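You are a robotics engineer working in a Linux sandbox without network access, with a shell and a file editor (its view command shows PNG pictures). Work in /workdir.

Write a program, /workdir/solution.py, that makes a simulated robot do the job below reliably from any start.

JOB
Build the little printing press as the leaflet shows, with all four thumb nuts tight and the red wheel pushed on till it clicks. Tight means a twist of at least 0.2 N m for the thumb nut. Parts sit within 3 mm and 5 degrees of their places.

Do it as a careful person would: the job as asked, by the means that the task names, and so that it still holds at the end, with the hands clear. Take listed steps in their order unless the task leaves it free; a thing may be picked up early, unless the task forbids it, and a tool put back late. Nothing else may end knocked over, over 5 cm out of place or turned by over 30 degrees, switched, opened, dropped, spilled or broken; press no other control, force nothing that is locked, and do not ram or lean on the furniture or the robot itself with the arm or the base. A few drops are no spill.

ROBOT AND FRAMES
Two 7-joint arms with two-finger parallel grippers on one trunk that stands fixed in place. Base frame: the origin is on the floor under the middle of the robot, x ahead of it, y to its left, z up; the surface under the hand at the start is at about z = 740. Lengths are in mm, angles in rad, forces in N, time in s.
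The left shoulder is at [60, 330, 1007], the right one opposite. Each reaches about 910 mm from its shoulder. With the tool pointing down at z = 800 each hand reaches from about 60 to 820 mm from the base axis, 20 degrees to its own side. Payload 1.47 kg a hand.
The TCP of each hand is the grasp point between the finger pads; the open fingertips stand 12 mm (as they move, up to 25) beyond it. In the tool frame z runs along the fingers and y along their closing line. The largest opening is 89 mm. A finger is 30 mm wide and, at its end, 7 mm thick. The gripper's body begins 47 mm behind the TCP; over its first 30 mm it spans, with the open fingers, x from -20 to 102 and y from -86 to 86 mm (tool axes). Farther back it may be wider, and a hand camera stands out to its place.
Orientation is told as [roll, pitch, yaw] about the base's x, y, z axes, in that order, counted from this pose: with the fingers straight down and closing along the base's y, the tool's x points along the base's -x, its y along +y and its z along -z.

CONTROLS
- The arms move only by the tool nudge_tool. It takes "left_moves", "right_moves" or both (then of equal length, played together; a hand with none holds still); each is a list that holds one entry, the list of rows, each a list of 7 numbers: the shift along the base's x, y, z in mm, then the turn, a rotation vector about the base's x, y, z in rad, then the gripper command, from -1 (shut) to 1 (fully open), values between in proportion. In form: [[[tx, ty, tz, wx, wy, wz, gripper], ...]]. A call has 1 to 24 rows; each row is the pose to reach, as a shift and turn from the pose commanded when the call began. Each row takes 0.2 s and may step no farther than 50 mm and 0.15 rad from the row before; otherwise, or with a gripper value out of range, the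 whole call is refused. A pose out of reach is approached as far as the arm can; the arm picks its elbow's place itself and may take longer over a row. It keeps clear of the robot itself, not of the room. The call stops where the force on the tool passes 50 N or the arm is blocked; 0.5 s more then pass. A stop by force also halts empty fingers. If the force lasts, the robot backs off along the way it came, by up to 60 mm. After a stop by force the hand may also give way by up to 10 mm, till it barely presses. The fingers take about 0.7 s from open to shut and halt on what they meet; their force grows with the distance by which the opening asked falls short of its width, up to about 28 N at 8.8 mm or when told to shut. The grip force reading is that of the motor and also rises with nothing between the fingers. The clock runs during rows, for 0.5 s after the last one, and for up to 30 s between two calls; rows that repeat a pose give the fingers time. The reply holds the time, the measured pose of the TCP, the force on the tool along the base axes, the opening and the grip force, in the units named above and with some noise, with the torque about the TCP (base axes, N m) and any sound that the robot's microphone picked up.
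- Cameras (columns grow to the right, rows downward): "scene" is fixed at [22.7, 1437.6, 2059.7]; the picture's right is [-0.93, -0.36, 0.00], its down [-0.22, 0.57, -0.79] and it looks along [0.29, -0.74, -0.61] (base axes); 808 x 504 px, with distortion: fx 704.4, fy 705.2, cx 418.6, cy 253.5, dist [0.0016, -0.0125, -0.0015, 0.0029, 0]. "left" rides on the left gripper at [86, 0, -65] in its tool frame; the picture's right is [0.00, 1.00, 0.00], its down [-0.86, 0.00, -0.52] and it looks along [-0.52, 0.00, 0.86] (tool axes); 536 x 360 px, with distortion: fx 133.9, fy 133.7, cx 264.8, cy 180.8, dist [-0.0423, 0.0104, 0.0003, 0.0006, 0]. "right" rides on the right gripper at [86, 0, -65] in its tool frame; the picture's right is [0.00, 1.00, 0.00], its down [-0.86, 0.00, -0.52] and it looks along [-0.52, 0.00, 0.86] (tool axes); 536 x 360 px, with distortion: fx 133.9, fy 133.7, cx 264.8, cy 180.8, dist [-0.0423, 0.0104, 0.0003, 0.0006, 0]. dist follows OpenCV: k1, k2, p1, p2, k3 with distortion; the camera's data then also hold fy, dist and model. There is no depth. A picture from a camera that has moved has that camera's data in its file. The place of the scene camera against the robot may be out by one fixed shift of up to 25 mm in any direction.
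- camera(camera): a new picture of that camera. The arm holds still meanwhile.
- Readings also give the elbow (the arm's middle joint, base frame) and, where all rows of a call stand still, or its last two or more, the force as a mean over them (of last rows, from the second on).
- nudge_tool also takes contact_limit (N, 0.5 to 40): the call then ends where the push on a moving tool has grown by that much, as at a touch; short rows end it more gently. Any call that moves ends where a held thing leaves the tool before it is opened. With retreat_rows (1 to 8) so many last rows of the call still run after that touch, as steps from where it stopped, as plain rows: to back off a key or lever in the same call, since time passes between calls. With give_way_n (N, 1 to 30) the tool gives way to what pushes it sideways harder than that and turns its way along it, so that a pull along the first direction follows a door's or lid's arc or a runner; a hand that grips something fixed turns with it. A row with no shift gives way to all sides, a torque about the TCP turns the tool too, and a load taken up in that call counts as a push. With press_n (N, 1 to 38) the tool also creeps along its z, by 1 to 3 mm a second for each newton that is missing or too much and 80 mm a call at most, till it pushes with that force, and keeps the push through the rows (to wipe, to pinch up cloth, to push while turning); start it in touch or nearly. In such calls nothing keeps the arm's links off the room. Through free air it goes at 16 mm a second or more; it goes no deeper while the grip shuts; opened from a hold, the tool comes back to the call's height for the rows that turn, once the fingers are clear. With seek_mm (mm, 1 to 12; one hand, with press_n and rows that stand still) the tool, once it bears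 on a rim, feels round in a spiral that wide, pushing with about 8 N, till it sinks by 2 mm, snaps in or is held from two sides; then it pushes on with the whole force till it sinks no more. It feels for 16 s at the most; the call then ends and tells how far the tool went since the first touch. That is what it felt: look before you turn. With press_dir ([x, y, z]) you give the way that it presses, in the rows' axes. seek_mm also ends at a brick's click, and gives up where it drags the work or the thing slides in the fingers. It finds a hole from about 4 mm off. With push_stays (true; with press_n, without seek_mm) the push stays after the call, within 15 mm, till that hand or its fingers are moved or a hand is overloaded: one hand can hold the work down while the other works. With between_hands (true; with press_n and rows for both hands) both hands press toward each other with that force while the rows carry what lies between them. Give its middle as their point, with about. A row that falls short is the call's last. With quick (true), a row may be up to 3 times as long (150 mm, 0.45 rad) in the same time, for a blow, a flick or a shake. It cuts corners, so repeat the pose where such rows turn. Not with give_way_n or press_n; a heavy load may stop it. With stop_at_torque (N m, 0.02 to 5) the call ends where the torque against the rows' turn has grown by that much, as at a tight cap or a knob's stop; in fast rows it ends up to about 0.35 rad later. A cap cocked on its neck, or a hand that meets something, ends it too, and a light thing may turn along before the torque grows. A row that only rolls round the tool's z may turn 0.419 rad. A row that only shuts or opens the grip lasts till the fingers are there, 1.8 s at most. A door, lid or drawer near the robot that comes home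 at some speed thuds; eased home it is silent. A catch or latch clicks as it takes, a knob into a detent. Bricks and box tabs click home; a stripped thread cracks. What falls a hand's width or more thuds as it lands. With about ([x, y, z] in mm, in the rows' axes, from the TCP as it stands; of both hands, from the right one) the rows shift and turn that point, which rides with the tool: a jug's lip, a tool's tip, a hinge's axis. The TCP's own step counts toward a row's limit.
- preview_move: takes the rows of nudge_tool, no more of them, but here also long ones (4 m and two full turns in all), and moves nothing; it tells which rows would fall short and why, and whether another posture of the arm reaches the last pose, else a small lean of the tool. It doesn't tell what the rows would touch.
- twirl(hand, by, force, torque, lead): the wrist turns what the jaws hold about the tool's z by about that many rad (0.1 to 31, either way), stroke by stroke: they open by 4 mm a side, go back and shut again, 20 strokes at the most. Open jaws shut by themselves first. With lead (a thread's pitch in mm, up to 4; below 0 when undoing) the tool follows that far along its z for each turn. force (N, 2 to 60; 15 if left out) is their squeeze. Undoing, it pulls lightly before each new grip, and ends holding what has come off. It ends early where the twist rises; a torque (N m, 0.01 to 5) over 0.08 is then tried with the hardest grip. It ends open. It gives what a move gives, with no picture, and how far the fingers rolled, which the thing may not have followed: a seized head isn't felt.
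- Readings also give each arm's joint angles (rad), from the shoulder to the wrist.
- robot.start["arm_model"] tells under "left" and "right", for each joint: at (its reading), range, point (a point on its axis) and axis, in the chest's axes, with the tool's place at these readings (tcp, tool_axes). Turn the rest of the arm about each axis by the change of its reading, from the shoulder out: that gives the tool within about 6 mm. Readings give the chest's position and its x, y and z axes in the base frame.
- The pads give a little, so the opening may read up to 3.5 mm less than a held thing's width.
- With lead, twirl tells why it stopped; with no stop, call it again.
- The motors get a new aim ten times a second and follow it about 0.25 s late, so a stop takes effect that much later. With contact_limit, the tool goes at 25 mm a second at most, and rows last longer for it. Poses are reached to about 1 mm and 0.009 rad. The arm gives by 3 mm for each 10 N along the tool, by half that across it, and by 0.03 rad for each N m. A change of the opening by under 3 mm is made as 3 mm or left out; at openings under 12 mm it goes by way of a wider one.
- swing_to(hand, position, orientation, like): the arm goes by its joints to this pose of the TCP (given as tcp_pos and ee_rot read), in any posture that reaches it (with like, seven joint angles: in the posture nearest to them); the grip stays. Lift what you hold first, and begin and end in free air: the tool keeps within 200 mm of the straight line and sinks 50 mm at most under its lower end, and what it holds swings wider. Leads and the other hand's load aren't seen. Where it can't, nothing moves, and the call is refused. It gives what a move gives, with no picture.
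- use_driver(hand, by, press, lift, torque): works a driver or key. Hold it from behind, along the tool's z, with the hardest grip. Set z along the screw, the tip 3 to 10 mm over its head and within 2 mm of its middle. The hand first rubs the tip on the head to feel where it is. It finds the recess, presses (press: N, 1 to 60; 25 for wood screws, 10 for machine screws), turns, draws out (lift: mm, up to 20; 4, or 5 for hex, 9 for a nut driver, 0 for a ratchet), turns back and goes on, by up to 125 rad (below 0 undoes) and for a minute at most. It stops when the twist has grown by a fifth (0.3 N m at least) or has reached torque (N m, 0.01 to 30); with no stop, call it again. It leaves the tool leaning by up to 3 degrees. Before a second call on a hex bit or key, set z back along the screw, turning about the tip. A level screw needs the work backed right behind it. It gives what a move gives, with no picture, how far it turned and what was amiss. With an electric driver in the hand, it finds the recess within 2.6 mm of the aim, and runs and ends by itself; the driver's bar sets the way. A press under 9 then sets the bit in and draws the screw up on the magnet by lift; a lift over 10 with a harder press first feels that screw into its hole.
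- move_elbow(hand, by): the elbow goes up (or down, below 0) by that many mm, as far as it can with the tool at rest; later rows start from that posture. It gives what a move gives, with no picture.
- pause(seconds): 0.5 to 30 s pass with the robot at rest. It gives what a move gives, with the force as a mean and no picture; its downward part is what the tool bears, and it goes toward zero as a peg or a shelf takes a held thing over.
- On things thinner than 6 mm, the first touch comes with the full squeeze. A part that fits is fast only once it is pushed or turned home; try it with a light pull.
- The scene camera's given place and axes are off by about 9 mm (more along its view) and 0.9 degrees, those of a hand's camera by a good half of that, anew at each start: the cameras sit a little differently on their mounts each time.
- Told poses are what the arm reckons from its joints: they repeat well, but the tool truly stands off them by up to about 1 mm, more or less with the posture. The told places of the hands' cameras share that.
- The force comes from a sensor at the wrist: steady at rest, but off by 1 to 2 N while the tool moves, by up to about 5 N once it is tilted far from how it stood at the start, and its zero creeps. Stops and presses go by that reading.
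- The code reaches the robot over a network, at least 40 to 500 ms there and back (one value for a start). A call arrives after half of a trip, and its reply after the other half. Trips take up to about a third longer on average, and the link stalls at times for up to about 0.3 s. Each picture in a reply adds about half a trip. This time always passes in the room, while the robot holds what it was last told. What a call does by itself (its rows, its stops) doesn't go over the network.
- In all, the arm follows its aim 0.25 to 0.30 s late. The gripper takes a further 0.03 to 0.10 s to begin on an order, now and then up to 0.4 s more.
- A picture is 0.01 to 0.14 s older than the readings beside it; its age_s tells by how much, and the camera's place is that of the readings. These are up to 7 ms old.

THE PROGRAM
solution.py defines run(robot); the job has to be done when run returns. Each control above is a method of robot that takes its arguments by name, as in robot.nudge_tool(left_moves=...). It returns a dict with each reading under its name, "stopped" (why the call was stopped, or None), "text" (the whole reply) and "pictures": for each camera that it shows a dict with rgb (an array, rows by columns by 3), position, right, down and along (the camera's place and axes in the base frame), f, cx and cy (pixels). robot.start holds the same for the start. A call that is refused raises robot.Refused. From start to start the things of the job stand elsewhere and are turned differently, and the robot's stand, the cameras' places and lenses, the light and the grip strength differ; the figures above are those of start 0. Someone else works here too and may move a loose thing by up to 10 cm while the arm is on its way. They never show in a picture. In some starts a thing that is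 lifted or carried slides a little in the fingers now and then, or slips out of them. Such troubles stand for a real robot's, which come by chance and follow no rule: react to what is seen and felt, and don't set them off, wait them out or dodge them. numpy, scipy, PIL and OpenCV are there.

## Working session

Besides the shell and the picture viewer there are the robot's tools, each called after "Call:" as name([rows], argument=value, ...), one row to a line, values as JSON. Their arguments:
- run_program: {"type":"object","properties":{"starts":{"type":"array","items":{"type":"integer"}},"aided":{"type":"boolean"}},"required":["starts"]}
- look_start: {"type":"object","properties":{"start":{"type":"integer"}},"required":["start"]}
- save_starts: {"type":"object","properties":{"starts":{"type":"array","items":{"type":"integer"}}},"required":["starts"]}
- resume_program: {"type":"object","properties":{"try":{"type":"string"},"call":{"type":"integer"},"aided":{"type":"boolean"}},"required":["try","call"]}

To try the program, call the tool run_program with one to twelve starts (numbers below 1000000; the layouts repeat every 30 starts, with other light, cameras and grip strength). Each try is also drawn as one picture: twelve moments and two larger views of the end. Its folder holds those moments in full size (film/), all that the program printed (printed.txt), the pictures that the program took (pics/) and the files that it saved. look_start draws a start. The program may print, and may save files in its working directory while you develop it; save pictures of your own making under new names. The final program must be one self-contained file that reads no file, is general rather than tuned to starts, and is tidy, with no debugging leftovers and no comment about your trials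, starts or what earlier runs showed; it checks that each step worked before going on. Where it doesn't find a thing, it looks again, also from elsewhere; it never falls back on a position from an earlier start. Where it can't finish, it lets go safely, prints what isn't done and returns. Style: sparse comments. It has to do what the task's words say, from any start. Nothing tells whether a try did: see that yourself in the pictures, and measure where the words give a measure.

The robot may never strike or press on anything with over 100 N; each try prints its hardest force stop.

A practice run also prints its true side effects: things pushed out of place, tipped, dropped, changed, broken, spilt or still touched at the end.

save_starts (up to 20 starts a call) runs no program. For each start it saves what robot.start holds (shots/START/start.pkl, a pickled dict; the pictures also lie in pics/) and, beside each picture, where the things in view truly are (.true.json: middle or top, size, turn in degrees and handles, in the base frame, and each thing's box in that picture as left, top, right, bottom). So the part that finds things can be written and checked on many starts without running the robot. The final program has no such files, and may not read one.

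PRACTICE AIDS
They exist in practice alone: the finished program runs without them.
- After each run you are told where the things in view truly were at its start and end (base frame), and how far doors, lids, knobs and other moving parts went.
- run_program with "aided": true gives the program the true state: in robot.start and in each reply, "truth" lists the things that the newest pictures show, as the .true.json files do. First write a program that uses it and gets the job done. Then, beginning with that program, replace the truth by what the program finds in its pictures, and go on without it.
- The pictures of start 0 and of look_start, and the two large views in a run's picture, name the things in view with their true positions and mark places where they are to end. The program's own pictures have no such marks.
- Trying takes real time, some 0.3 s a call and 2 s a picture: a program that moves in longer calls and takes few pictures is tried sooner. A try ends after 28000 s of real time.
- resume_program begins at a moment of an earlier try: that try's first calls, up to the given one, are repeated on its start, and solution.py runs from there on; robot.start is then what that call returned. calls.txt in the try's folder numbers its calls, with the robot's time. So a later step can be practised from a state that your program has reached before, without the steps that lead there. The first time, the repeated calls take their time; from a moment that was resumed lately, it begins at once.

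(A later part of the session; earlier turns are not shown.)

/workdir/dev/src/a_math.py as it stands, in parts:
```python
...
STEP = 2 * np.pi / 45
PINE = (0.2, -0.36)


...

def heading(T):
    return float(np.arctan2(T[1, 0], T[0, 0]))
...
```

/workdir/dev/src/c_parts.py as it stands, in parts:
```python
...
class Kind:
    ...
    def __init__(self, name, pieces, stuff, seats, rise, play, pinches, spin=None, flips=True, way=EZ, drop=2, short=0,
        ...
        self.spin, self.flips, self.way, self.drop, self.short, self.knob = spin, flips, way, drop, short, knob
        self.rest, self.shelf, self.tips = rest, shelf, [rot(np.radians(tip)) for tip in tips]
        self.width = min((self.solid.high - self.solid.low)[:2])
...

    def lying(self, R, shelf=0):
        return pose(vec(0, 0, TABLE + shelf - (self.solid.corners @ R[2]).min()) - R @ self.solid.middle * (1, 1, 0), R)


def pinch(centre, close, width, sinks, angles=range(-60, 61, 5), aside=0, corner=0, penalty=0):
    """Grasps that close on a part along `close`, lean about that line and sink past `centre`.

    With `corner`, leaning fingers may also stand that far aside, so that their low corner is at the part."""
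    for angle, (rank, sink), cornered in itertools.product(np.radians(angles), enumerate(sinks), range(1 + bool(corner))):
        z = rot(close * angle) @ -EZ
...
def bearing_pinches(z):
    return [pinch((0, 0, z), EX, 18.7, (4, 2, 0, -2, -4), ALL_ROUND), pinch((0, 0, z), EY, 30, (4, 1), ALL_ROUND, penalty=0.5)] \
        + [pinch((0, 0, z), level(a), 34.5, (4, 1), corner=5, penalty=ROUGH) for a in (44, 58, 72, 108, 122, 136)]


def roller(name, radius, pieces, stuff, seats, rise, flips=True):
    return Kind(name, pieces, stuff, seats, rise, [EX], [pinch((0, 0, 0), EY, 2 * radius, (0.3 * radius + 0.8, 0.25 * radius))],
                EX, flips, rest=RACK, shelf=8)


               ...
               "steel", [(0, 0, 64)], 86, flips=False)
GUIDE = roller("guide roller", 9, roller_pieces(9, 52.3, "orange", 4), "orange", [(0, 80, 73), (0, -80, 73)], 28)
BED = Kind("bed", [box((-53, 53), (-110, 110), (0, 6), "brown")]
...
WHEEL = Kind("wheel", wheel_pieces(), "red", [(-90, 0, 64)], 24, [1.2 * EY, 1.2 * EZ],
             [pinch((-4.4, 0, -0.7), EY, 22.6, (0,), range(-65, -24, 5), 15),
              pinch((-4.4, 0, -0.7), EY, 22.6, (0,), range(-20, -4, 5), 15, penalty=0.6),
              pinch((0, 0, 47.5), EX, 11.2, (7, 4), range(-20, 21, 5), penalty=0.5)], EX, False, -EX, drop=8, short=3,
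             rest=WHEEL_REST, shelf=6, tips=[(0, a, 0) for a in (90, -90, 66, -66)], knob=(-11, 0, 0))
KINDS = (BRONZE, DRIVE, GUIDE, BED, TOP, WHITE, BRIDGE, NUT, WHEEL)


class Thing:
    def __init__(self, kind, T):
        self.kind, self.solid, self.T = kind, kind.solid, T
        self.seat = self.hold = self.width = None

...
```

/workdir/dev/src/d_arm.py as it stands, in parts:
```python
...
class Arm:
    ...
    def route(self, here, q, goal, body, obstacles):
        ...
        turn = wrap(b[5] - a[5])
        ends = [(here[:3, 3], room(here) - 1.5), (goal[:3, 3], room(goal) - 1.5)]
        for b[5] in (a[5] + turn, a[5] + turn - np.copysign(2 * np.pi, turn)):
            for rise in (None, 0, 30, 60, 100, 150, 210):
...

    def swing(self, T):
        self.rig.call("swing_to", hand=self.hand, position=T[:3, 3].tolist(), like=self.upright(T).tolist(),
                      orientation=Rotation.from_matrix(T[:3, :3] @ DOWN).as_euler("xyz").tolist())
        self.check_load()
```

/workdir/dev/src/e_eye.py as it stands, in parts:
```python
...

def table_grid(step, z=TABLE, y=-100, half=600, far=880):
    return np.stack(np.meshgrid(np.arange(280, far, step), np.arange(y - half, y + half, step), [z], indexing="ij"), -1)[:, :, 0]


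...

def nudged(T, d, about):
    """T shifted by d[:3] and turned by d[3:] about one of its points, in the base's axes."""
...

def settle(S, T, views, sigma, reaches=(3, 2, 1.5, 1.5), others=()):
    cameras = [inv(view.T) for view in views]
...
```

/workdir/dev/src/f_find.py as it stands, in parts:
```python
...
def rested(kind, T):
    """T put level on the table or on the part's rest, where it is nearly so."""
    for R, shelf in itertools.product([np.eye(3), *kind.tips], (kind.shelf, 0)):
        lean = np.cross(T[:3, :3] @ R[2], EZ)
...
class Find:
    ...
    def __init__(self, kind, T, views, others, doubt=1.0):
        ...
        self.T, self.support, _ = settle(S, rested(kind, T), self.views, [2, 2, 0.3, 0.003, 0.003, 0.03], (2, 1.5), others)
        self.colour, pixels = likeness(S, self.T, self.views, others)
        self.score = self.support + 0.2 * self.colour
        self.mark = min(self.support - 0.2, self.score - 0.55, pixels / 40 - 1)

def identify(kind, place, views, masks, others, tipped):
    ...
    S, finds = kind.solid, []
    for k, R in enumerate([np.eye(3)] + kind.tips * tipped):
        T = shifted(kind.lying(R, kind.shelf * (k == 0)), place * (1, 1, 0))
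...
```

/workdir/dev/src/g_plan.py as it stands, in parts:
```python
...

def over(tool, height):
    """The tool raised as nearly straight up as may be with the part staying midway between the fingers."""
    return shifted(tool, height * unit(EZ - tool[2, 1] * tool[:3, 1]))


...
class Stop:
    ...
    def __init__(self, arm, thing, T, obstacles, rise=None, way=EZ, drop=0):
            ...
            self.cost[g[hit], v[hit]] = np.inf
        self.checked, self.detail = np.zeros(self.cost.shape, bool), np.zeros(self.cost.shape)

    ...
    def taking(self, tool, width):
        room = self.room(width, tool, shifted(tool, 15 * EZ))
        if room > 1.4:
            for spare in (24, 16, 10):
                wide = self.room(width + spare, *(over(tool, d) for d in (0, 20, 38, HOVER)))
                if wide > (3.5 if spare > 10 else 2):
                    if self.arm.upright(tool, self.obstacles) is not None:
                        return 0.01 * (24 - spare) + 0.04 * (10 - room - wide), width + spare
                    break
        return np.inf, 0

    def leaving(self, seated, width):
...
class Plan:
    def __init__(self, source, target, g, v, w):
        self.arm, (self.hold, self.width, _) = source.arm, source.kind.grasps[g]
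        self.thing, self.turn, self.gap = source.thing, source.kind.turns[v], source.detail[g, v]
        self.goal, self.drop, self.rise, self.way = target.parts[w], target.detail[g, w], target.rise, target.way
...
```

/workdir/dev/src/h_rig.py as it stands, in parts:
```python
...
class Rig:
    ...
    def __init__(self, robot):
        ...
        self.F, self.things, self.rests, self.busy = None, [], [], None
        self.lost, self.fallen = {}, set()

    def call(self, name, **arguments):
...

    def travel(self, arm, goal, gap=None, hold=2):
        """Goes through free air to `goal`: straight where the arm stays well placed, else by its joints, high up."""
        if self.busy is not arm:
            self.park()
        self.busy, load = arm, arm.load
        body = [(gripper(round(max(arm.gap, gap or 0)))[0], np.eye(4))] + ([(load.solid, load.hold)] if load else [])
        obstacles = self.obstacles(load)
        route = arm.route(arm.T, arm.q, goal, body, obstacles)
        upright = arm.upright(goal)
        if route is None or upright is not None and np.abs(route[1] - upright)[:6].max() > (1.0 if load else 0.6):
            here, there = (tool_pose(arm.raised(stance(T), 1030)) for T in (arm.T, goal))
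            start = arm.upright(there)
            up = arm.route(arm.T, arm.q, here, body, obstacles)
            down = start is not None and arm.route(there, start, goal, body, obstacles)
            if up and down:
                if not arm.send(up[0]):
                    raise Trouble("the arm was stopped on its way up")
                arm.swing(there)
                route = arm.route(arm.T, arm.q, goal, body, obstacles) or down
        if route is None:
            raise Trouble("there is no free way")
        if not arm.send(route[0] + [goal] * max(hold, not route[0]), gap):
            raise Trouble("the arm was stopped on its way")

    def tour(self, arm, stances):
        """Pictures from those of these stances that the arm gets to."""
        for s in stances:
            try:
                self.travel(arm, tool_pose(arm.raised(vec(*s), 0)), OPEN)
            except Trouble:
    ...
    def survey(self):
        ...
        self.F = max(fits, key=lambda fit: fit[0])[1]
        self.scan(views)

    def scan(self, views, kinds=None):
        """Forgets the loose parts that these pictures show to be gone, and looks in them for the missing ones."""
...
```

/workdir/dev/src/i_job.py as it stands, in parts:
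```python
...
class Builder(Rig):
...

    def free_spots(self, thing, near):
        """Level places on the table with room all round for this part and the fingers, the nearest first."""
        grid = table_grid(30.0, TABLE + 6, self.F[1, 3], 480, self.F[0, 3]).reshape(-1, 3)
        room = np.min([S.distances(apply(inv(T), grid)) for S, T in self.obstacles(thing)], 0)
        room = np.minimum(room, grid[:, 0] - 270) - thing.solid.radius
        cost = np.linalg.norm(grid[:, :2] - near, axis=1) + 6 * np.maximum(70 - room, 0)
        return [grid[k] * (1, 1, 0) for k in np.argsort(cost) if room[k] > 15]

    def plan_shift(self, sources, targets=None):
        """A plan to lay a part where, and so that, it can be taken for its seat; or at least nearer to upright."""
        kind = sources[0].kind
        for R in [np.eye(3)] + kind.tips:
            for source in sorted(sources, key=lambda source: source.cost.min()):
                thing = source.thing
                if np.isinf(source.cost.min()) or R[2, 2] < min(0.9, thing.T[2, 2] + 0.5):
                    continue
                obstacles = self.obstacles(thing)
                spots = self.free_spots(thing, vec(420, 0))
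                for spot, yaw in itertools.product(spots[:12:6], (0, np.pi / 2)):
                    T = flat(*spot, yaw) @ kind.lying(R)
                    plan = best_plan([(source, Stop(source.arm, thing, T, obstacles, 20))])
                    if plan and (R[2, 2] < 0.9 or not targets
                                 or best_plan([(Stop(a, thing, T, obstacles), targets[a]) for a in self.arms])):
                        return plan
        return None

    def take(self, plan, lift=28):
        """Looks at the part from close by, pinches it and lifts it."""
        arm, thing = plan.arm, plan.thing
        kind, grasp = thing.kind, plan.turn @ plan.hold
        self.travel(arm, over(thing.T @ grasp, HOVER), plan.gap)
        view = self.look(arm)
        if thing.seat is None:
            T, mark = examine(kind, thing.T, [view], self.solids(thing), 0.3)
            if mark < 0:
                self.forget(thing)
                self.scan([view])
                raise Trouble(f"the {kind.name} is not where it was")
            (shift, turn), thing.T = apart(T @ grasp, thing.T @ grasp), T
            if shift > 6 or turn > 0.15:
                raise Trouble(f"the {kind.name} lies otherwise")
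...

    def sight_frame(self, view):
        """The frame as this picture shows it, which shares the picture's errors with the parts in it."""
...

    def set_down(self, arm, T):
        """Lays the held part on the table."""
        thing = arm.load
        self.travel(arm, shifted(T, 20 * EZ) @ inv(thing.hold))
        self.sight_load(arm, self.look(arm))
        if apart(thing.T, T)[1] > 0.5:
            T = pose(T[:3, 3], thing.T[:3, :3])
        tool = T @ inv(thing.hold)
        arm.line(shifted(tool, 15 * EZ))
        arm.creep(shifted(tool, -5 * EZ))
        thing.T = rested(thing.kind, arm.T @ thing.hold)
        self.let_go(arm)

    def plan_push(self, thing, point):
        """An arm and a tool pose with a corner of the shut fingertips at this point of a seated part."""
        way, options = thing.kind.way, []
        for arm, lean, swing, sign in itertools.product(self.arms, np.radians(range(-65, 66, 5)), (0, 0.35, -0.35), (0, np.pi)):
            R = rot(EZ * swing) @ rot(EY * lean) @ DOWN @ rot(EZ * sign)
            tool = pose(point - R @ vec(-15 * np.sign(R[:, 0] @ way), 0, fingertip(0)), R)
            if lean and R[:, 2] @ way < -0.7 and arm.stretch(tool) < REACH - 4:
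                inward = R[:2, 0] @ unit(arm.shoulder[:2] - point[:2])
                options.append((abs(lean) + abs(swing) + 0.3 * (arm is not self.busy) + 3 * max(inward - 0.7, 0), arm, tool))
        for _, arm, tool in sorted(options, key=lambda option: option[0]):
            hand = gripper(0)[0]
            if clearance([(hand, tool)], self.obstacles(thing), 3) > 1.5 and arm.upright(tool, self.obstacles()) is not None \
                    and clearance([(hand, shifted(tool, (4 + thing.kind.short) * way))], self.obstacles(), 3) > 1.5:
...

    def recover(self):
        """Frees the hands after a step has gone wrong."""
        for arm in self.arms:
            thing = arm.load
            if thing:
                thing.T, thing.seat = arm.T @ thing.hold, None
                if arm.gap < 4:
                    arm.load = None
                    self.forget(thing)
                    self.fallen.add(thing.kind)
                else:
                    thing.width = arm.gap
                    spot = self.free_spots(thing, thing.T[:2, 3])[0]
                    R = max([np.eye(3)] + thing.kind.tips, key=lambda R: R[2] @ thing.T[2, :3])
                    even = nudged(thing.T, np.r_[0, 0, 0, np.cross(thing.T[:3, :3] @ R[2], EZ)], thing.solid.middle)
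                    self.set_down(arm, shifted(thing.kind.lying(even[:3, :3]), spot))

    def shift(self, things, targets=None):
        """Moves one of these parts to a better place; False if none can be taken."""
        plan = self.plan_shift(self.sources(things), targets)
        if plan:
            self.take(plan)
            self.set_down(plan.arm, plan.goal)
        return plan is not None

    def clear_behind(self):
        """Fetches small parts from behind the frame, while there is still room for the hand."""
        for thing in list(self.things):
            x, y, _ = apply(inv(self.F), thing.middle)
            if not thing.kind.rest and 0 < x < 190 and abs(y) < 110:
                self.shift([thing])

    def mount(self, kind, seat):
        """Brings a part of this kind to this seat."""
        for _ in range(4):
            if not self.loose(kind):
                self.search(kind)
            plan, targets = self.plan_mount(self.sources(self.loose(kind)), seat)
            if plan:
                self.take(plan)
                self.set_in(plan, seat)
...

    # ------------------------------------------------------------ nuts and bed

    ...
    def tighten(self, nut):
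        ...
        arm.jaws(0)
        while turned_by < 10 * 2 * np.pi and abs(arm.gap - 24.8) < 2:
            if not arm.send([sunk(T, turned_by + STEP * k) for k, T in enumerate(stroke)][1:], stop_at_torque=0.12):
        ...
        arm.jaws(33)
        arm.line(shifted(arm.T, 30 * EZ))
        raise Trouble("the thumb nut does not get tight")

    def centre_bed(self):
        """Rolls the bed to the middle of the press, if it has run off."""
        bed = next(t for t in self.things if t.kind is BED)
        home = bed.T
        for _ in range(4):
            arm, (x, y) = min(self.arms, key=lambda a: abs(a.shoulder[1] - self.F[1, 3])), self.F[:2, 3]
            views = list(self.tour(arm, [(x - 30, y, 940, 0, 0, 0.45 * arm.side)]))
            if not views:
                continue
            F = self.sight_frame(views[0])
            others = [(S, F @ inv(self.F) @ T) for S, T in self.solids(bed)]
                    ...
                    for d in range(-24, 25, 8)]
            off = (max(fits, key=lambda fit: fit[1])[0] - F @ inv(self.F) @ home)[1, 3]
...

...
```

View /workdir/pics/a.png

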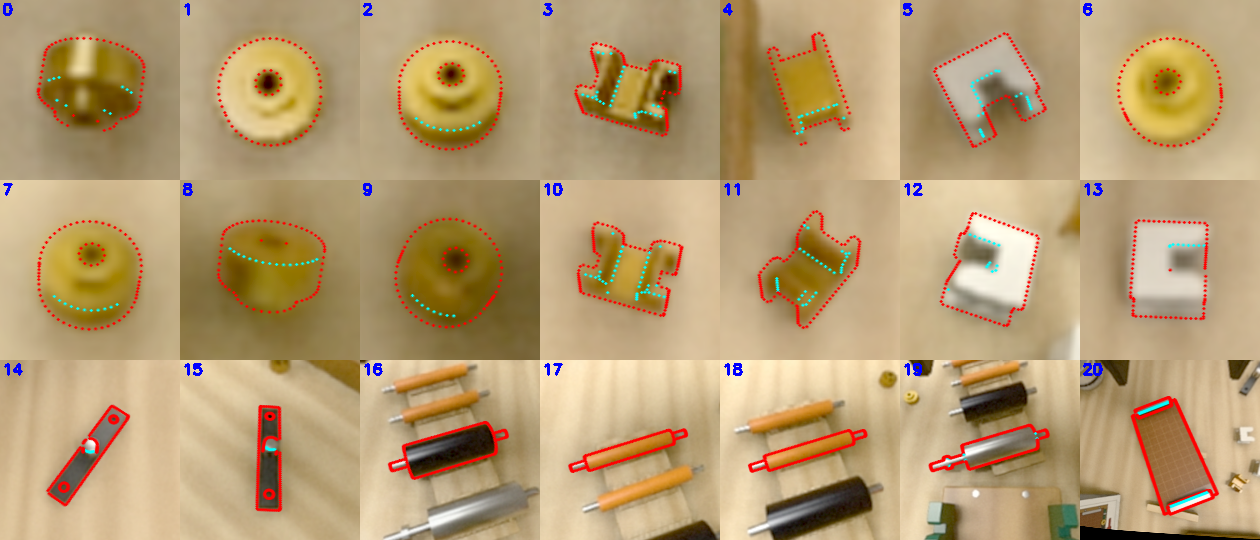

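View /workdir/pics/b.png

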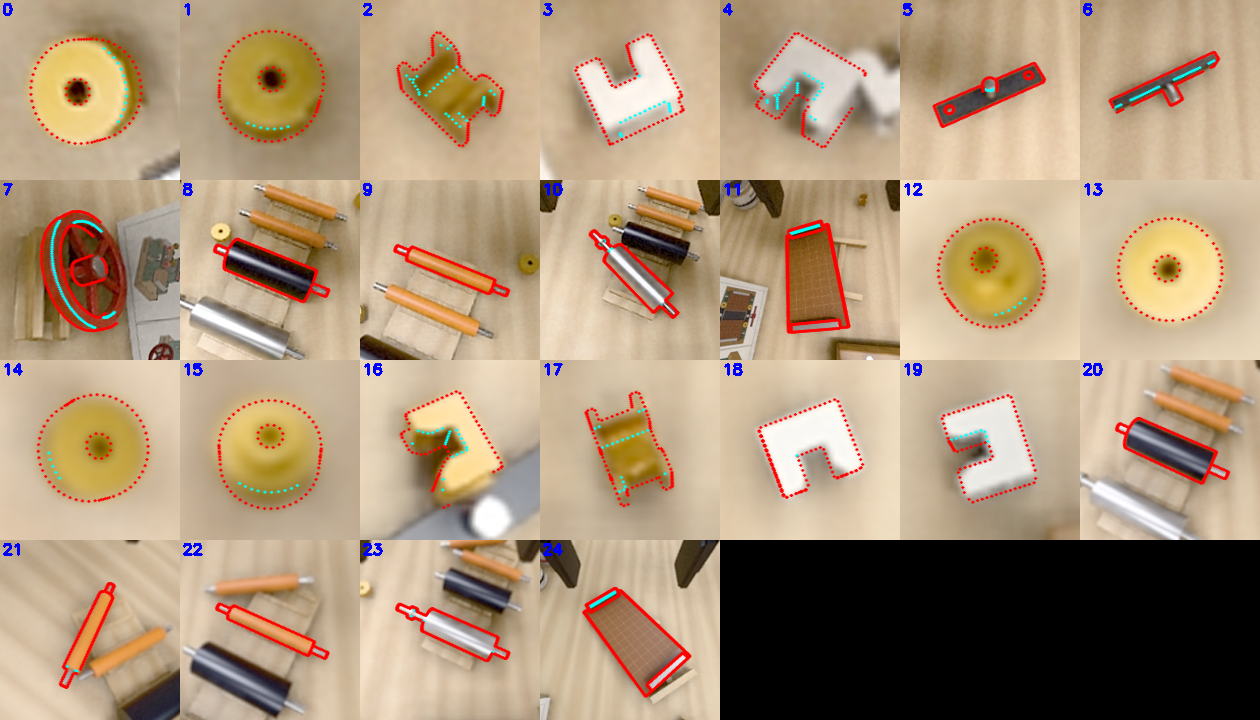

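```bash
cd /workdir/dev; export OMP_NUM_THREADS=1 OPENBLAS_NUM_THREADS=1
python - <<'E'
def sub(p,*pairs):
    s=open(p).read()
    for a,b in pairs:
        assert s.count(a)==1,(p,a,s.count(a)); s=s.replace(a,b)
    open(p,'w').write(s)
sub('src/a_math.py',("def table_grid" if 0 else "PINE = (0.2, -0.36)\n","PINE = (0.2, -0.36)\n"))
sub('src/c_parts.py',
("self.rest, self.shelf, self.tips = rest, shelf, [rot(np.radians(tip)) for tip in tips]",
 "self.rest, self.shelf, self.lies = rest, shelf, np.array([rot(np.radians(tip)) for tip in [(0, 0, 0), *tips]])"),
("""    def lying(self, R, shelf=0):
        return pose(vec(0, 0, TABLE + shelf - (self.solid.corners @ R[2]).min()) - R @ self.solid.middle * (1, 1, 0), R)
""","""    def lying(self, R, shelf=0):
        return pose(vec(0, 0, TABLE + shelf - (self.solid.corners @ R[2]).min()) - R @ self.solid.middle * (1, 1, 0), R)

    def nearest_lie(self, T):
        \"\"\"The way of lying that is nearest to T, and the pose like T that is nearest to it.\"\"\"
        like = T @ self.turns
        k, v = np.unravel_index((self.lies[:, 2] @ like[:, 2, :3].T).argmax(), (len(self.lies), len(like)))
        return self.lies[k], like[v]
"""),
("pinch((0, 0, z), EY, 30, (4, 1), ALL_ROUND, penalty=0.5)] \\","\\\n        pinch((0, 0, z), EY, 30, (6, 4, 1), ALL_ROUND, corner=9, penalty=0.5)] \\"),
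("""def roller(name, radius, pieces, stuff, seats, rise, flips=True):
    return Kind(name, pieces, stuff, seats, rise, [EX], [pinch((0, 0, 0), EY, 2 * radius, (0.3 * radius + 0.8, 0.25 * radius))],
                EX, flips, rest=RACK, shelf=8)
""","""def roller(name, radius, pieces, stuff, seats, rise, flips=True, more=()):
    pinches = [pinch((0, 0, 0), EY, 2 * radius, (0.3 * radius + 0.8, 0.25 * radius), corner=8), *more]
    return Kind(name, pieces, stuff, seats, rise, [EX], pinches, EX, flips, rest=RACK, shelf=8)
"""),
('[(0, 80, 73), (0, -80, 73)], 28)','[(0, 80, 73), (0, -80, 73)], 28,\n               more=[pinch((44, 0, 0), EY, 18, (7, 4), range(30, 61, 5), corner=10, penalty=2 * ROUGH)])'),
("(-4.4, 0, -0.7), EY, 22.6, (0,), range(-65, -24, 5), 15),","(-4, 0, -0.7), EY, 22.6, (0,), range(-80, -24, 5), 15),"),
("(-4.4, 0, -0.7), EY, 22.6, (0,), range(-20, -4, 5), 15, penalty=0.6),","(-4, 0, -0.7), EY, 22.6, (0,), range(-20, -9, 5), 15, penalty=0.6),\n              pinch((4, 0, -0.7), EY, 22.6, (0,), range(25, 81, 5), -15, penalty=ROUGH),"),
("self.seat = self.hold = self.width = None","self.seat = self.hold = self.width = self.origin = None"),
)
s=open('src/c_parts.py').read().replace("ALL_ROUND), \\\n        pinch((0, 0, z), EY, 30","ALL_ROUND),\n            pinch((0, 0, z), EY, 30"); open('src/c_parts.py','w').write(s)
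sub('src/e_eye.py',("""def table_grid(step, z=TABLE, y=-100, half=600, far=880):
    return np.stack(np.meshgrid(np.arange(280, far, step), np.arange(y - half, y + half, step), [z], indexing="ij"), -1)[:, :, 0]
""","""def table_grid(step, z=TABLE, x=(280, 880), y=(-700, 500)):
    return np.stack(np.meshgrid(np.arange(*x, step), np.arange(*y, step), [z], indexing="ij"), -1)[:, :, 0]
"""))
sub('src/f_find.py',("itertools.product([np.eye(3), *kind.tips], (kind.shelf, 0))","itertools.product(kind.lies, (kind.shelf, 0))"),
("enumerate([np.eye(3)] + kind.tips * tipped)","enumerate(kind.lies if tipped else kind.lies[:1])"))
sub('src/d_arm.py',("""        ends = [(here[:3, 3], room(here) - 1.5), (goal[:3, 3], room(goal) - 1.5)]
""","""        ends = [(here[:3, 3], room(here) - 1.5), (goal[:3, 3], max(room(goal), 1) - 1.5)]
"""))
sub('src/g_plan.py',
('''def over(tool, height):
    """The tool raised as nearly straight up as may be with the part staying midway between the fingers."""
    return shifted(tool, height * unit(EZ - tool[2, 1] * tool[:3, 1]))
''','''def over(tool, height, slant):
    """The tool drawn back along the fingers if `slant`, else upwards with the part staying midway between them."""
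    return shifted(tool, height * (-tool[:3, 2] if slant else unit(EZ - tool[2, 1] * tool[:3, 1])))
'''),
("self.checked, self.detail = np.zeros(self.cost.shape, bool), np.zeros(self.cost.shape)","self.checked, self.detail = np.zeros(self.cost.shape, bool), np.zeros((*self.cost.shape, 2))"),
('''        if room > 1.4:
            for spare in (24, 16, 10):
                wide = self.room(width + spare, *(over(tool, d) for d in (0, 20, 38, HOVER)))
                if wide > (3.5 if spare > 10 else 2):
                    if self.arm.upright(tool, self.obstacles) is not None:
                        return 0.01 * (24 - spare) + 0.04 * (10 - room - wide), width + spare
                    break
        return np.inf, 0
''','''        slant = self.kind is WHEEL
        for spare in (24, 16, 10) if room > 1.4 and self.arm.stretch(over(tool, HOVER, slant)) < REACH else ():
            wide = self.room(width + spare, *(over(tool, d, slant) for d in (0, 20, 38, HOVER)))
            if wide > (3.5 if spare > 10 else 2):
                if self.arm.upright(tool, self.obstacles) is not None:
                    return 0.01 * (24 - spare) + 0.04 * (10 - room - wide), width + spare
                break
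        return np.inf, 0
'''),
)
# only the wheel is come at along the fingers: keep the detail a plain number
sub('src/g_plan.py',("np.zeros((*self.cost.shape, 2))","np.zeros(self.cost.shape)"),
('''def over(tool, height, slant):
    """The tool drawn back along the fingers if `slant`, else upwards with the part staying midway between them."""
    return shifted(tool, height * (-tool[:3, 2] if slant else unit(EZ - tool[2, 1] * tool[:3, 1])))
''','''def over(kind, tool, height):
    """The tool on its way down to a part, which stays midway between the fingers; the wheel's rim needs a slanting way."""
    return shifted(tool, height * (-tool[:3, 2] if kind is WHEEL else unit(EZ - tool[2, 1] * tool[:3, 1])))
'''),("        slant = self.kind is WHEEL\n",""),("over(tool, HOVER, slant)","over(self.kind, tool, HOVER)"),("over(tool, d, slant)","over(self.kind, tool, d)"),
("        self.arm, (self.hold, self.width, _) = source.arm, source.kind.grasps[g]\n","        self.arm, self.grasp, (self.hold, self.width, _) = source.arm, g, source.kind.grasps[g]\n"))

s=open('src/h_rig.py').read()
s=s.replace("        self.lost, self.fallen = {}, set()\n","        self.lost, self.slots = [], []\n")
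a=s.index("    def travel("); b=s.index("    def tour(")
s=s[:a]+'''    def travel(self, arm, goal, gap=None, hold=2):
        """Goes through free air to `goal`: straight where the arm stays well placed, else by its joints, high up."""
        if self.busy is not arm:
            self.park()
        self.busy, load = arm, arm.load
        hand, obstacles = gripper(round(arm.gap if gap is None else gap))[0], self.obstacles(load)
        if gap is not None and abs(gap - arm.asked) > 2:
            if clearance([(hand, arm.T)], obstacles, 6) < 6:
                self.travel(arm, tool_pose(arm.raised(stance(arm.T), 970)), hold=0)
            arm.jaws(gap)
        body = [(hand, np.eye(4))] + ([(load.solid, load.hold)] if load else [])
        route = arm.route(arm.T, arm.q, goal, body, obstacles)
        upright = arm.upright(goal)
        if route is None or upright is not None and np.abs(route[1] - upright)[:6].max() > (1.0 if load else 0.6):
            here, there = (tool_pose(arm.raised(stance(T), 1030)) for T in (arm.T, goal))
            start = arm.upright(there)
            up = arm.route(arm.T, arm.q, here, body, obstacles)
            if up and start is not None and arm.route(there, start, goal, body, obstacles):
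                if not arm.send(up[0]):
                    raise Trouble("the arm was stopped on its way up")
                if not arm.swing(there) and arm.swing(self.parking(arm)):
                    arm.swing(there)
                route = arm.route(arm.T, arm.q, goal, body, obstacles)
        if route is None:
            raise Trouble("there is no free way")
        if not arm.send(route[0] + [goal] * max(hold, not route[0])):
            raise Trouble("the arm was stopped on its way")

'''+s[b:]
a=s.index("        self.scan(views)\n\n    def scan(")
s=s[:a]+'''        for kind in BOLD_FIRST:
            for find in discover(kind, len(kind.seats), views, self.solids(), self.area(self.F[:2, 3], 690), False):
                self.things.append(Thing(kind, find.T))
                if kind.rest:
                    self.rests.append((kind.rest, flat(*find.T[:2, 3], TABLE, heading(find.T))))
                    self.slots.append((kind, find.T))

    def area(self, place, half):
        x, y = place
        return table_grid(3.0, TABLE, (max(x - half, 255), min(x + half, self.F[0, 3] + 290)), (y - half, y + half))

    def missing(self, kind):
        return len(kind.seats) - sum(t.kind is kind for t in self.things)

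    def forget(self, thing):
        self.things.remove(thing)
        self.lost.append(thing.middle[:2])

    def search_near(self, place):
        """Looks from three sides at a place where something is amiss, and finds anew the parts that have moved."""
        x, y = place
        arm = min(self.arms, key=lambda a: abs(y - a.shoulder[1]) - 150 * (a is self.busy))
        s = arm.side
        stances = [(x, y, 920, 0, 0, 1.57 * s), (x - 70, y + 60 * s, 920, 0, 0, 0.7 * s), (x - 20, y - 70 * s, 920, 0, -0.2, 2.6 * s),
                   (x + 20, y, 960, 0, -0.4, 3.14 * s), (x - 60, y, 980, 0, 0, 0.3 * s)]
        views = list(itertools.islice(self.tour(arm, stances), 3))
        if len(views) < 2:
            return
        for thing in [t for t in self.things if t.seat is None and np.linalg.norm(t.middle[:2] - place) < 200]:
            find = Find(thing.kind, thing.T, views, self.solids(thing), 0.3)
            if find.pixels > 150 and find.mark < 0.1:
                self.things.remove(thing)
        for kind in filter(self.missing, BOLD_FIRST):
            for find in discover(kind, self.missing(kind), views, self.solids(), self.area(place, 300), True):
                self.things.append(Thing(kind, find.T))
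                if np.linalg.norm(self.things[-1].middle[:2] - place) > 150:
                    self.forget(self.things[-1])

    def follow_up(self):
        """Looks at the places where parts were lost or glimpsed."""
        for _ in range(6):
            if self.lost and any(map(self.missing, KINDS)):
                self.search_near(self.lost.pop(0))
        self.lost.clear()

    def search(self, kinds):
        """Looks all over the table for the missing parts of these kinds; False if some stay missing."""
        for shift in (vec(0, 0), vec(60, -110), vec(-80, 110), vec(-150, -200)):
            if any(map(self.missing, kinds)):
                views = [view for arm in sorted(self.arms, key=lambda a: a is not self.busy) for view in self.round_trip(arm, shift)]
                for kind in filter(self.missing, kinds):
                    finds = discover(kind, self.missing(kind) + 1, views, self.solids(), self.area(self.F[:2, 3], 750), True)
                    self.lost += [apply(find.T, kind.solid.middle)[:2] for find in finds]
                self.follow_up()
        return not any(map(self.missing, kinds))
'''
open('src/h_rig.py','w').write(s)
sub('src/c_parts.py',("KINDS = (BRONZE, DRIVE, GUIDE, BED, TOP, WHITE, BRIDGE, NUT, WHEEL)\n","KINDS = (BRONZE, DRIVE, GUIDE, BED, TOP, WHITE, BRIDGE, NUT, WHEEL)\nBOLD_FIRST = (WHEEL, BED, TOP, GUIDE, DRIVE, BRIDGE, WHITE, NUT, BRONZE)\n"))
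sub('src/f_find.py',("self.colour, pixels = likeness","self.colour, self.pixels = likeness"),("self.score - 0.55, pixels / 40 - 1","self.score - 0.55, self.pixels / 40 - 1"))
s=open('src/d_arm.py').read()
a=s.index("    def swing(")
s=s[:a]+'''    def swing(self, T):
        """Goes to T by the joints, ending with the elbow on top; False if the robot finds no way."""
        try:
            self.rig.call("swing_to", hand=self.hand, position=T[:3, 3].tolist(), like=self.upright(T).tolist(),
                          orientation=Rotation.from_matrix(T[:3, :3] @ DOWN).as_euler("xyz").tolist())
        except Trouble:
            return False
        self.check_load()
        return True
'''
open('src/d_arm.py','w').write(s)
E
grep -n "def bearing_pinches" -A4 src/c_parts.py; grep -h "refus" ../runs/019*/log.txt | cut -c1-250 | head -3
```

```text
129:def bearing_pinches(z):
130-    return [pinch((0, 0, z), EX, 18.7, (4, 2, 0, -2, -4), ALL_ROUND),
131-            pinch((0, 0, z), EY, 30, (6, 4, 1), ALL_ROUND, corner=9, penalty=0.5)] \
132-        + [pinch((0, 0, z), level(a), 34.5, (4, 1), corner=5, penalty=ROUGH) for a in (44, 58, 72, 108, 122, 136)]
133-
 196    421     !! Trouble the robot refused: it found no way there; nothing moved
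```

```bash
cd /workdir/dev; export OMP_NUM_THREADS=1 OPENBLAS_NUM_THREADS=1
python - <<'E'
def sub(p,*pairs):
    s=open(p).read()
    for a,b in pairs:
        assert s.count(a)==1,(p,a,s.count(a)); s=s.replace(a,b)
    open(p,'w').write(s)
def swap(p,a,b,new):
    s=open(p).read(); i=s.index(a); j=s.index(b,i) if b else len(s); open(p,'w').write(s[:i]+new+s[j:])
sub('src/c_parts.py',('''    def nearest_lie(self, T):
        """The way of lying that is nearest to T, and the pose like T that is nearest to it."""
        like = T @ self.turns
        k, v = np.unravel_index((self.lies[:, 2] @ like[:, 2, :3].T).argmax(), (len(self.lies), len(like)))
        return self.lies[k], like[v]
''','''    def like(self, T, other):
        """Of the poses that look the same as T, the nearest to the other."""
        return max(T @ self.turns, key=lambda M: np.sum(M[:3, :3] * other[:3, :3]))

    def toppled(self, T):
        """T turned the shortest way into one in which the part can lie."""
        ups = (self.lies @ self.turns[:, None, :3, :3])[..., 2, :].reshape(-1, 3)
        up = T[:3, :3] @ ups[(ups @ T[2, :3]).argmax()]
        return nudged(T, np.r_[0, 0, 0, unit(np.cross(up, EZ)) * np.arccos(min(up[2], 1))], self.solid.middle)
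'''))
sub('src/g_plan.py',("self.arm, self.grasp, (self.hold, self.width, _) = source.arm, g, source.kind.grasps[g]","self.source, self.arm, self.grasp, (self.hold, self.width, _) = source, source.arm, g, source.kind.grasps[g]"))
p='src/i_job.py'
swap(p,"    def free_spots(","    def sight_frame(",'''    def free_spots(self, thing, near):
        """Level places on the table with room all round for this part and the fingers, the nearest first."""
        x, y = self.F[:2, 3]
        grid = table_grid(30.0, TABLE + 6, (310, x), (y - 480, y + 480)).reshape(-1, 3)
        room = np.min([S.distances(apply(inv(T), grid)) for S, T in self.obstacles(thing)], 0)
        room = np.minimum(room, grid[:, 0] - 270) - thing.solid.radius
        cost = np.linalg.norm(grid[:, :2] - near, axis=1) + 6 * np.maximum(70 - room, 0)
        return [grid[k] * (1, 1, 0) for k in np.argsort(cost) if room[k] > 15]

    def stands(self, thing):
        """Poses to lay a part in for a new grasp: upright if may be, else nearer to it, else just handier."""
        kind, up = thing.kind, thing.T[2, 2]
        for owner, T in self.slots:
            if owner is kind and kind.rest is RACK and clearance([(kind.solid, T)], self.solids(), 4) > 3:
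                yield T
        spots = self.free_spots(thing, vec(430, 0))[:12:6]
        better = [R for R in kind.lies if R[2, 2] > min(0.9, up + 0.5)]
        for R in sorted(better, key=lambda R: -R[2, 2]) + [kind.toppled(thing.T)[:3, :3]] * (up < 0.9):
            for spot, quarter in itertools.product(spots, range(2 if R[2, 2] > 0.9 and kind.flips else 4)):
                yield flat(*spot, quarter * np.pi / 2) @ kind.lying(R)

    def plan_shift(self, sources, targets=None):
        """A plan to lay a part down elsewhere; if upright, then so that it can be taken for one of the targets."""
        sources = sorted((s for s in sources if best_plan([(s, s)])), key=lambda source: source.cost.min())
        for thing in dict.fromkeys(source.thing for source in sources):
            obstacles = self.obstacles(thing)
            for T in self.stands(thing):
                plan = best_plan([(s, Stop(s.arm, thing, T, obstacles, 20)) for s in sources if s.thing is thing], 150)
                if plan and (T[2, 2] < 0.9 or not targets
                             or best_plan([(Stop(a, thing, T, obstacles), targets[a]) for a in self.arms])):
                    return plan
        return None

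    def sight_loose(self, thing, view, reach, turn):
        """Finds a loose part anew, near where it should lie."""
        kind, S, others = thing.kind, thing.solid, self.solids(thing)
        rough = locate(S, turned(S, thing.T, np.radians(range(-turn, turn + 1, 12))), [view], [view.uncovered(others)], reach)
        find = max((Find(kind, T, [view], others, 0.3) for T in (thing.T, rough)), key=lambda find: find.score)
        if find.mark < 0:
            self.forget(thing)
            raise Trouble(f"the {kind.name} is not where it was")
        thing.T = kind.like(find.T, thing.T)

    def take(self, plan, lift=28):
        """Looks at the part from close by, pinches it and lifts it."""
        arm, thing = plan.arm, plan.thing
        kind, grasp = thing.kind, plan.turn @ plan.hold
        self.travel(arm, over(kind, thing.T @ grasp, HOVER), plan.gap)
        if thing.seat is None:
            planned = thing.T @ grasp
            self.sight_loose(thing, self.look(arm), 16, 24)
            shift, turn = apart(thing.T @ grasp, planned)
            if shift > 5 or turn > 0.12:
                raise Trouble(f"the {kind.name} lies otherwise")
        tool = thing.T @ grasp
        arm.line(over(kind, tool, 24))
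        if arm.creep(tool, 6) < 3:
            arm.jaws(0)
        if arm.asked or abs(arm.gap - plan.width) > 2:
            arm.jaws(plan.gap)
            arm.line(over(kind, tool, HOVER))
            if thing.seat is None:
                self.forget(thing)
            raise Trouble(f"the {kind.name} was missed")
        thing.hold = shifted(inv(plan.hold), (inv(arm.T) @ tool)[:3, 3] * (1, 0, 1))
        arm.load, thing.width, thing.origin = thing, arm.gap, thing.T @ plan.turn
        if lift and not arm.line(shifted(arm.T, lift * EZ), pace=0.1, hold=0, contact_limit=25):
            arm.line(tool, pace=0.1)
            self.let_go(arm)
            raise Trouble(f"the {kind.name} is caught")

    def sight_load(self, arm, view):
        """Finds how the part sits between the fingers, where it may have sagged or swung."""
        thing, camera = arm.load, inv(view.T) @ arm.T
        S, others, droop = thing.solid, self.solids(thing), 0.04 if thing.kind is BED else 0.004
        pivot = vec(0, 0, fingertip(thing.width) - 5)

        def fit(sag, sigma, reaches):
            def hold(x):
                sunk = shifted(thing.hold, -(sag + x[6]) * arm.T[2, :3])
                return nudged(sunk, x[:6], apply(inv(sunk), pivot))

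            x, support, _ = align(S, [view], lambda x, k: camera @ hold(x), sigma, reaches, others)
            return support, hold(x)

        support, hold = fit(0, [1.2, 0.5, 0.5, droop, 0.012, 0.004, 0.4], (3, 2, 1.5, 1.5))
        for slack, gain in ((1, 0.07), (5, 0.15)):
            if slack == 1 or support < 0.35:
                sigma = [slack, 0.5, 0.5 * slack, 3 * droop, 0.15, 0.01, 3]
                other = max((fit(sag, sigma, (9, 6, 4, 3, 2, 1.5)[2 * (slack == 1):]) for sag in (2, 7)), key=lambda f: f[0])
                moved = np.linalg.norm(apply(other[1], S.corners) - apply(hold, S.corners), axis=1).max()
                if other[0] > support + (gain if moved > 2 else 0.3):
                    support, hold = other
        thing.hold, thing.T = hold, arm.T @ hold
        return support

''')
swap(p,"    def set_down(","    def plan_push(",'''    def set_down(self, arm, T):
        """Lays the held part down."""
        thing = arm.load
        self.travel(arm, shifted(T, 20 * EZ) @ inv(thing.hold))
        self.sight_load(arm, self.look(arm))
        tool = T @ inv(thing.hold)
        if apart(tool, arm.T)[1] > 0.25:
            tool = shifted(arm.T, -20 * EZ)
        arm.line(shifted(tool, 18 * EZ))
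        arm.creep(shifted(tool, -4 * EZ))
        thing.T, thing.seat = rested(thing.kind, thing.kind.toppled(arm.T @ thing.hold)), None
        self.let_go(arm)

    def put_back(self, arm):
        """Lays the held part where it was taken from or, if the hand has no room there, on a free spot."""
        thing = arm.load
        lying = thing.kind.lying(thing.kind.toppled(arm.T @ thing.hold)[:3, :3])
        spots = self.free_spots(thing, arm.T[:2, 3])[:24:6]
        for T in [thing.origin] + [shifted(lying, spot + h * EZ) for h in (0, 8, 16) for spot in spots]:
            tool, obstacles = T @ inv(thing.hold), self.obstacles(thing)
            if clearance([(gripper(round(thing.width + 8))[0], tool)], obstacles, 1) > 0 and arm.upright(tool, obstacles) is not None:
                return self.set_down(arm, T)
        raise Trouble(f"the {thing.kind.name} can't be laid down")

''')
swap(p,"    def recover(","    # ------------------------------------------------------------ nuts and bed",'''    def recover(self):
        """Frees the hands after a step has gone wrong, and looks for what was lost."""
        for arm in self.arms:
            thing = arm.load
            if thing and arm.gap < 4:
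                thing.T, arm.load = arm.T @ thing.hold, None
                self.forget(thing)
            elif thing:
                thing.width = arm.gap
                self.put_back(arm)
        self.follow_up()

    def shift(self, things, targets=None):
        """Moves one of these parts to a better place; False if none can be taken."""
        plan = self.plan_shift(self.sources(things), targets)
        if plan:
            self.take(plan)
            self.set_down(plan.arm, plan.goal)
        return plan is not None

    def rake_strokes(self, thing, end):
        """Poses of a roller that stands on end beside this part, and strokes that push it towards one end of the frame."""
        S, spot = GUIDE.solid, thing.middle * (1, 1, 0)
        obstacles, near = self.obstacles(thing, *self.loose(GUIDE)), (spot - self.F[:3, 3])[0]
        for x in (165, 135, near):
            d = unit(apply(self.F, (x, 170 * end, 0)) * (1, 1, 0) - spot)
            tip = spot - d * (((spot - apply(thing.T, thing.solid.corners)) @ d).max() + 12) + EZ * (TABLE + 6)
            if clearance([(thing.solid, shifted(thing.T, 30 * d + 3 * EZ))], obstacles, 2) > 1:
                for trail, aside in itertools.product((0.3, 0.6, -0.15), (0, 0.2, -0.2)):
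                    up = unit(EZ - trail * d + aside * EX)
                    T = pose(tip + 70.5 * up, rot(unit(np.cross(EX, up)) * np.arccos(up[0])))
                    if clearance([(S, T), (S, shifted(T, 40 * d)), (S, shifted(T, 30 * EZ))], obstacles, 3) > 2.5:
                        yield T, 40 * d

    def plan_rake(self, thing, sources, ends):
        for end in ends:
            for T, stroke in self.rake_strokes(thing, end):
                obstacles = self.obstacles(*self.loose(GUIDE))
                plan = best_plan([(s, Stop(s.arm, s.thing, T, obstacles, 40)) for s in sources], 60)
                if plan:
                    tool = shifted(plan.goal, stroke) @ plan.hold
                    if clearance([(gripper(18)[0], tool)], obstacles, 4) > 3 and plan.arm.upright(tool) is not None:
                        return plan, stroke, (end,)
        return None, None, ends

    def rake(self, thing):
        """Pushes a part out from behind the frame, with a guide roller for a stick, till the fingers can get at it."""
        nearer = np.copysign(1, thing.middle[1] - self.F[1, 3])
        plan, stroke, ends = self.plan_rake(thing, self.sources(self.loose(GUIDE)), (nearer, -nearer))
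        if plan is None:
            return False
        arm, stick, source = plan.arm, plan.thing, plan.source
        source.cost[np.arange(len(source.cost)) != plan.grasp] = np.inf
        self.take(plan)
        for _ in range(10):
            self.travel(arm, shifted(plan.goal, 40 * EZ) @ inv(stick.hold))
            self.sight_load(arm, self.look(arm))
            tool = plan.goal @ inv(stick.hold)
            if apart(tool, plan.goal @ plan.hold)[1] > 0.15:
                raise Trouble("the roller has swung in the fingers")
            arm.line(shifted(tool, 38 * EZ))
            if arm.creep(tool) < 3:
                arm.creep(shifted(tool, stroke), 6)
                thing.T = shifted(thing.T, 0.6 * (arm.T - tool)[:3, 3] * (1, 1, 0))
            clear = shifted(arm.T, -0.3 * (arm.T - tool)[:3, 3] * (1, 1, 0))
            arm.line(clear, shifted(clear, 40 * EZ), pace=0.3, hold=2)
            stick.T = arm.T @ stick.hold
            self.sight_loose(thing, self.look(arm), 30, 84)
            stick.T = stick.origin
            if any(best_plan([(s, s)]) for s in self.sources([thing])):
                break
            plan, stroke, ends = self.plan_rake(thing, [source], ends)
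            if plan is None:
                break
        self.put_back(arm)
        return True

    def behind(self, thing):
        x, y, _ = apply(inv(self.F), thing.middle)
        return thing.seat is None and not thing.kind.rest and 72 < x < 200 and abs(y) < 125

    def clear_behind(self):
        """Fetches small parts from behind the frame, while there is still room for the hand."""
        for _ in range(12):
            parts = sorted(filter(self.behind, self.things), key=lambda t: -abs(t.middle[1] - self.F[1, 3]))
            if not (self.shift(parts) or any(map(self.rake, parts))):
                return

    def make_room(self, thing):
        """Moves a part that lies close to this one out of the way."""
        gaps = {t: t.solid.distances(apply(inv(t.T), thing.middle[None]))[0] for t in self.things if t.seat is None}
        return any(self.shift([t]) for t in sorted(gaps, key=gaps.get) if t is not thing and gaps[t] < 90)

    def mount(self, kind, seat):
        """Brings a part of this kind to this seat."""
        for _ in range(5):
            if not self.loose(kind):
                self.search([kind])
            parts = self.loose(kind)
            if not parts:
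                raise Stuck(f"no {kind.name} was found")
            plan, targets = self.plan_mount(self.sources(parts), seat)
            if plan:
                self.take(plan)
                self.set_in(plan, seat)
                return plan.thing
            if not (self.shift(parts, targets) or any(map(self.make_room, parts)) or any(map(self.rake, filter(self.behind, parts)))):
                break
        for thing in self.loose(kind):
            self.forget(thing)
        raise Trouble(f"no {kind.name} can be taken")

    def overlook(self, point):
        """A picture of a point of the press from above."""
        x, y, _ = point
        for arm in sorted(self.arms, key=lambda a: abs(y - a.shoulder[1]) - 200 * (a is self.busy)):
            for view in self.tour(arm, [(x - 50, y, 935, 0, 0, 0.6 * arm.side), (x, y, 935, 0, -0.2, 1.57 * arm.side)]):
                return view
        raise Trouble("the press can't be looked at")

    def gauge(self, thing, view, shifts, sigma):
        """How far a part is off its seat, how well its outline is met there, and how well its colour."""
        seen = self.sight_frame(view) @ inv(self.F)
        others = [(S, seen @ T) for S, T in self.solids(thing)]
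        fits = [settle(thing.solid, shifted(seen @ thing.T, d), [view], sigma, (4, 3, 2, 1.5), others) for d in shifts]
        T, support, _ = max(fits, key=lambda fit: fit[1] + 0.08 * (fit is fits[0]))
        return (T - seen @ thing.T)[:3, 3], support, likeness(thing.solid, T, [view], others)[0]

    def confirm(self, thing):
        """Checks that a part is in its seat, or on the way in if it still has to be pushed."""
        kind, view = thing.kind, self.look(self.busy)
        slack = 0 if kind.knob is None else kind.drop
        for last in (False, True):
            if last or likeness(thing.solid, thing.T, [view], self.solids(thing))[1] > 150:
                shifts = [kind.way * h for h in range(0, slack + 13, 6)]
                off, support, colour = self.gauge(thing, view, shifts, [1, 1, 1, 0.02, 0.02, 0.02] + 2 * np.r_[abs(kind.way), 0, 0, 0])
                present = support + 0.1 * colour > 0.2
                if present and off @ kind.way < slack + 5:
                    return
            view = None if last else self.overlook(thing.middle)
        thing.T, thing.seat = shifted(thing.T, off), None
        if not present:
            self.forget(thing)
        raise Trouble(f"the {kind.name} is not in its seat")

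''')
swap(p,"    def centre_bed(",None,'''    def centre_bed(self):
        """Rolls the bed to the middle of the press, if it has run off."""
        bed = self.seated(BED, 0)
        for _ in range(4):
            shifts = [EY * d for d in (0, 7, -7, 14, -14, 21, -21, 28, -28)]
            off, support, _ = self.gauge(bed, self.overlook(bed.middle + 30 * EX), shifts, [0.5, 6, 0.5, 0.003, 0.003, 0.003])
            bed.T = shifted(bed.T, EY * off[1])
            back = EY * (self.F - bed.T)[1, 3]
            if abs(back[1]) < 1.2:
                return
            plan = best_plan([(source, source) for source in self.sources([bed])])
            if plan:
                self.take(plan, 0)
                plan.arm.line(shifted(plan.arm.T, back), pace=0.03, hold=2, contact_limit=20)
                self.let_go(plan.arm)
                bed.T = shifted(bed.T, back)
        raise Trouble("the bed does not stay in the middle")

    # ------------------------------------------------------------ the whole job

    def persist(self, step, *arguments):
        """Tries a step till it works."""
        for attempt in range(14):
            try:
                self.recover()
                return step(*arguments)
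            except Trouble as trouble:
                reason = str(trouble)
        raise Stuck(reason)

    def seated(self, kind, seat):
        return next((t for t in self.things if t.kind is kind and t.seat == seat), None)

    def fit(self, kind, seat):
        thing = self.seated(kind, seat) or self.mount(kind, seat)
        self.confirm(thing)
        if kind is NUT:
            self.tighten(thing)
        elif kind.knob is not None:
            self.push_home(thing)

    def build(self):
        self.persist(self.survey)
        self.persist(self.search, KINDS)
        self.persist(self.clear_behind)
        while self.open:
            self.persist(self.fit, *self.open[0])
            self.open.pop(0)
        self.persist(self.centre_bed)


def run(robot):
    builder = Builder(robot)
    try:
        builder.build()
    except Stuck as reason:
        print(f"Not finished: {reason}.")
        print("Not done:", ", ".join(f"{kind.name} {seat + 1}" for kind, seat in builder.open) or "centring the bed")
    try:
        builder.persist(builder.park)
    except Stuck:
        print("The hands could not be cleared away.")
''')
sub(p,("while turned_by < 10 * 2 * np.pi and","while turned_by < 12 * 2 * np.pi and"),
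('''        arm.line(shifted(arm.T, 30 * EZ))
        raise Trouble("the thumb nut does not get tight")''','''        arm.line(shifted(arm.T, 30 * EZ))
        if turned_by > 12 * 2 * np.pi:
            nut.seat = None
        raise Trouble("the thumb nut does not get tight")'''))
# move nudged next to the other pose helpers
s=open('src/e_eye.py').read(); i=s.index('def nudged('); j=s.index('def settle('); f=s[i:j]; open('src/e_eye.py','w').write(s[:i]+s[j:])
sub('src/a_math.py',("def heading(",f+"def heading("))
E
cat > t_chain.py <<'E'
from truthworld import *
def builder(s):
    rig,arms,F,things=world(s); bot=FakeRig(); bot.start=rig.reading; B=Builder(bot); B.F=F; B.things=things
    for t in things:
        if t.kind.rest: B.rests.append((t.kind.rest,flat(*t.T[:2,3],TABLE,heading(t.T)))); B.slots.append((t.kind,t.T))
    return B
def seat_until(B,kind):
    for k in KINDS[:KINDS.index(kind)]:
        for j,t in enumerate(B.loose(k)): t.seat=j; t.T=B.seat_pose(k,j)
if __name__=='__main__':
  rng=np.random.default_rng(int(sys.argv[1]))
  for s in range(int(sys.argv[1]),30,int(sys.argv[2])):
    out=[]
    for kind in [KIND[n] for n in sys.argv[3].split(',')]:
      for k,R in enumerate(kind.lies):
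        if k==0 and not kind.rest: continue
        B=builder(s); seat_until(B,kind); c=[t for t in B.loose(kind) if not B.behind(t)]
        if not c: continue
        t=c[rng.integers(len(c))]; m=t.middle*(1,1,0)
        for _ in range(200):
            T=flat(*(m+np.r_[rng.normal(size=2)*(60 if kind.rest else 30),0]),rng.uniform(0,6.28))@kind.lying(R)
            if clearance([(t.solid,shifted(T,4*EZ))],B.obstacles(t),3)>2: break
        t.T=T; seat=rng.integers(len(kind.seats)); t0=time.time(); steps=''; where=(t.middle-B.F[:3,3]).round()[:2]
        for _ in range(5):
            plan,targets=B.plan_mount(B.sources([t]),seat)
            if plan: steps+='M'; break
            plan=B.plan_shift(B.sources([t]),targets)
            if not plan: steps+=f'FAIL{where}'; break
            t.T=plan.goal; steps+='s'
        out.append(f'{kind.name[:3]}{k}:{steps}/{time.time()-t0:.0f}')
    print(s,*out,flush=True)
E
(timeout 500 python t_chain.py 0 4 "bronze bearing,white bearing,thumb nut,bridge" > o0.txt 2>&1 & timeout 500 python t_chain.py 1 4 "wheel,guide roller,top roller,drive roller,bed" > o1.txt 2>&1; wait); cat o0.txt o1.txt
```

```text
Traceback (most recent call last):
  File "/workdir/dev/t_chain.py", line 27, in <module>
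    plan=B.plan_shift(B.sources([t]),targets)
  File "/workdir/dev/src/i_job.py", line 49, in plan_shift
    for T in self.stands(thing):
             ~~~~~~~~~~~^^^^^^^
  File "/workdir/dev/src/i_job.py", line 40, in stands
    for R in sorted(better, key=lambda R: -R[2, 2]) + [kind.toppled(thing.T)[:3, :3]] * (up < 0.9):
                                                      ~~~~~~~~~~~~~~~~~~~~~~~~~~~~~~~~^~~~~~~~~~~~
TypeError: can't multiply sequence by non-int of type 'numpy.bool'
Traceback (most recent call last):
  File "/workdir/dev/t_chain.py", line 27, in <module>
    plan=B.plan_shift(B.sources([t]),targets)
  File "/workdir/dev/src/i_job.py", line 49, in plan_shift
    for T in self.stands(thing):
             ~~~~~~~~~~~^^^^^^^
  File "/workdir/dev/src/i_job.py", line 40, in stands
    for R in sorted(better, key=lambda R: -R[2, 2]) + [kind.toppled(thing.T)[:3, :3]] * (up < 0.9):
                                                      ~~~~~~~~~~~~~~~~~~~~~~~~~~~~~~~~^~~~~~~~~~~~
TypeError: can't multiply sequence by non-int of type 'numpy.bool'
```

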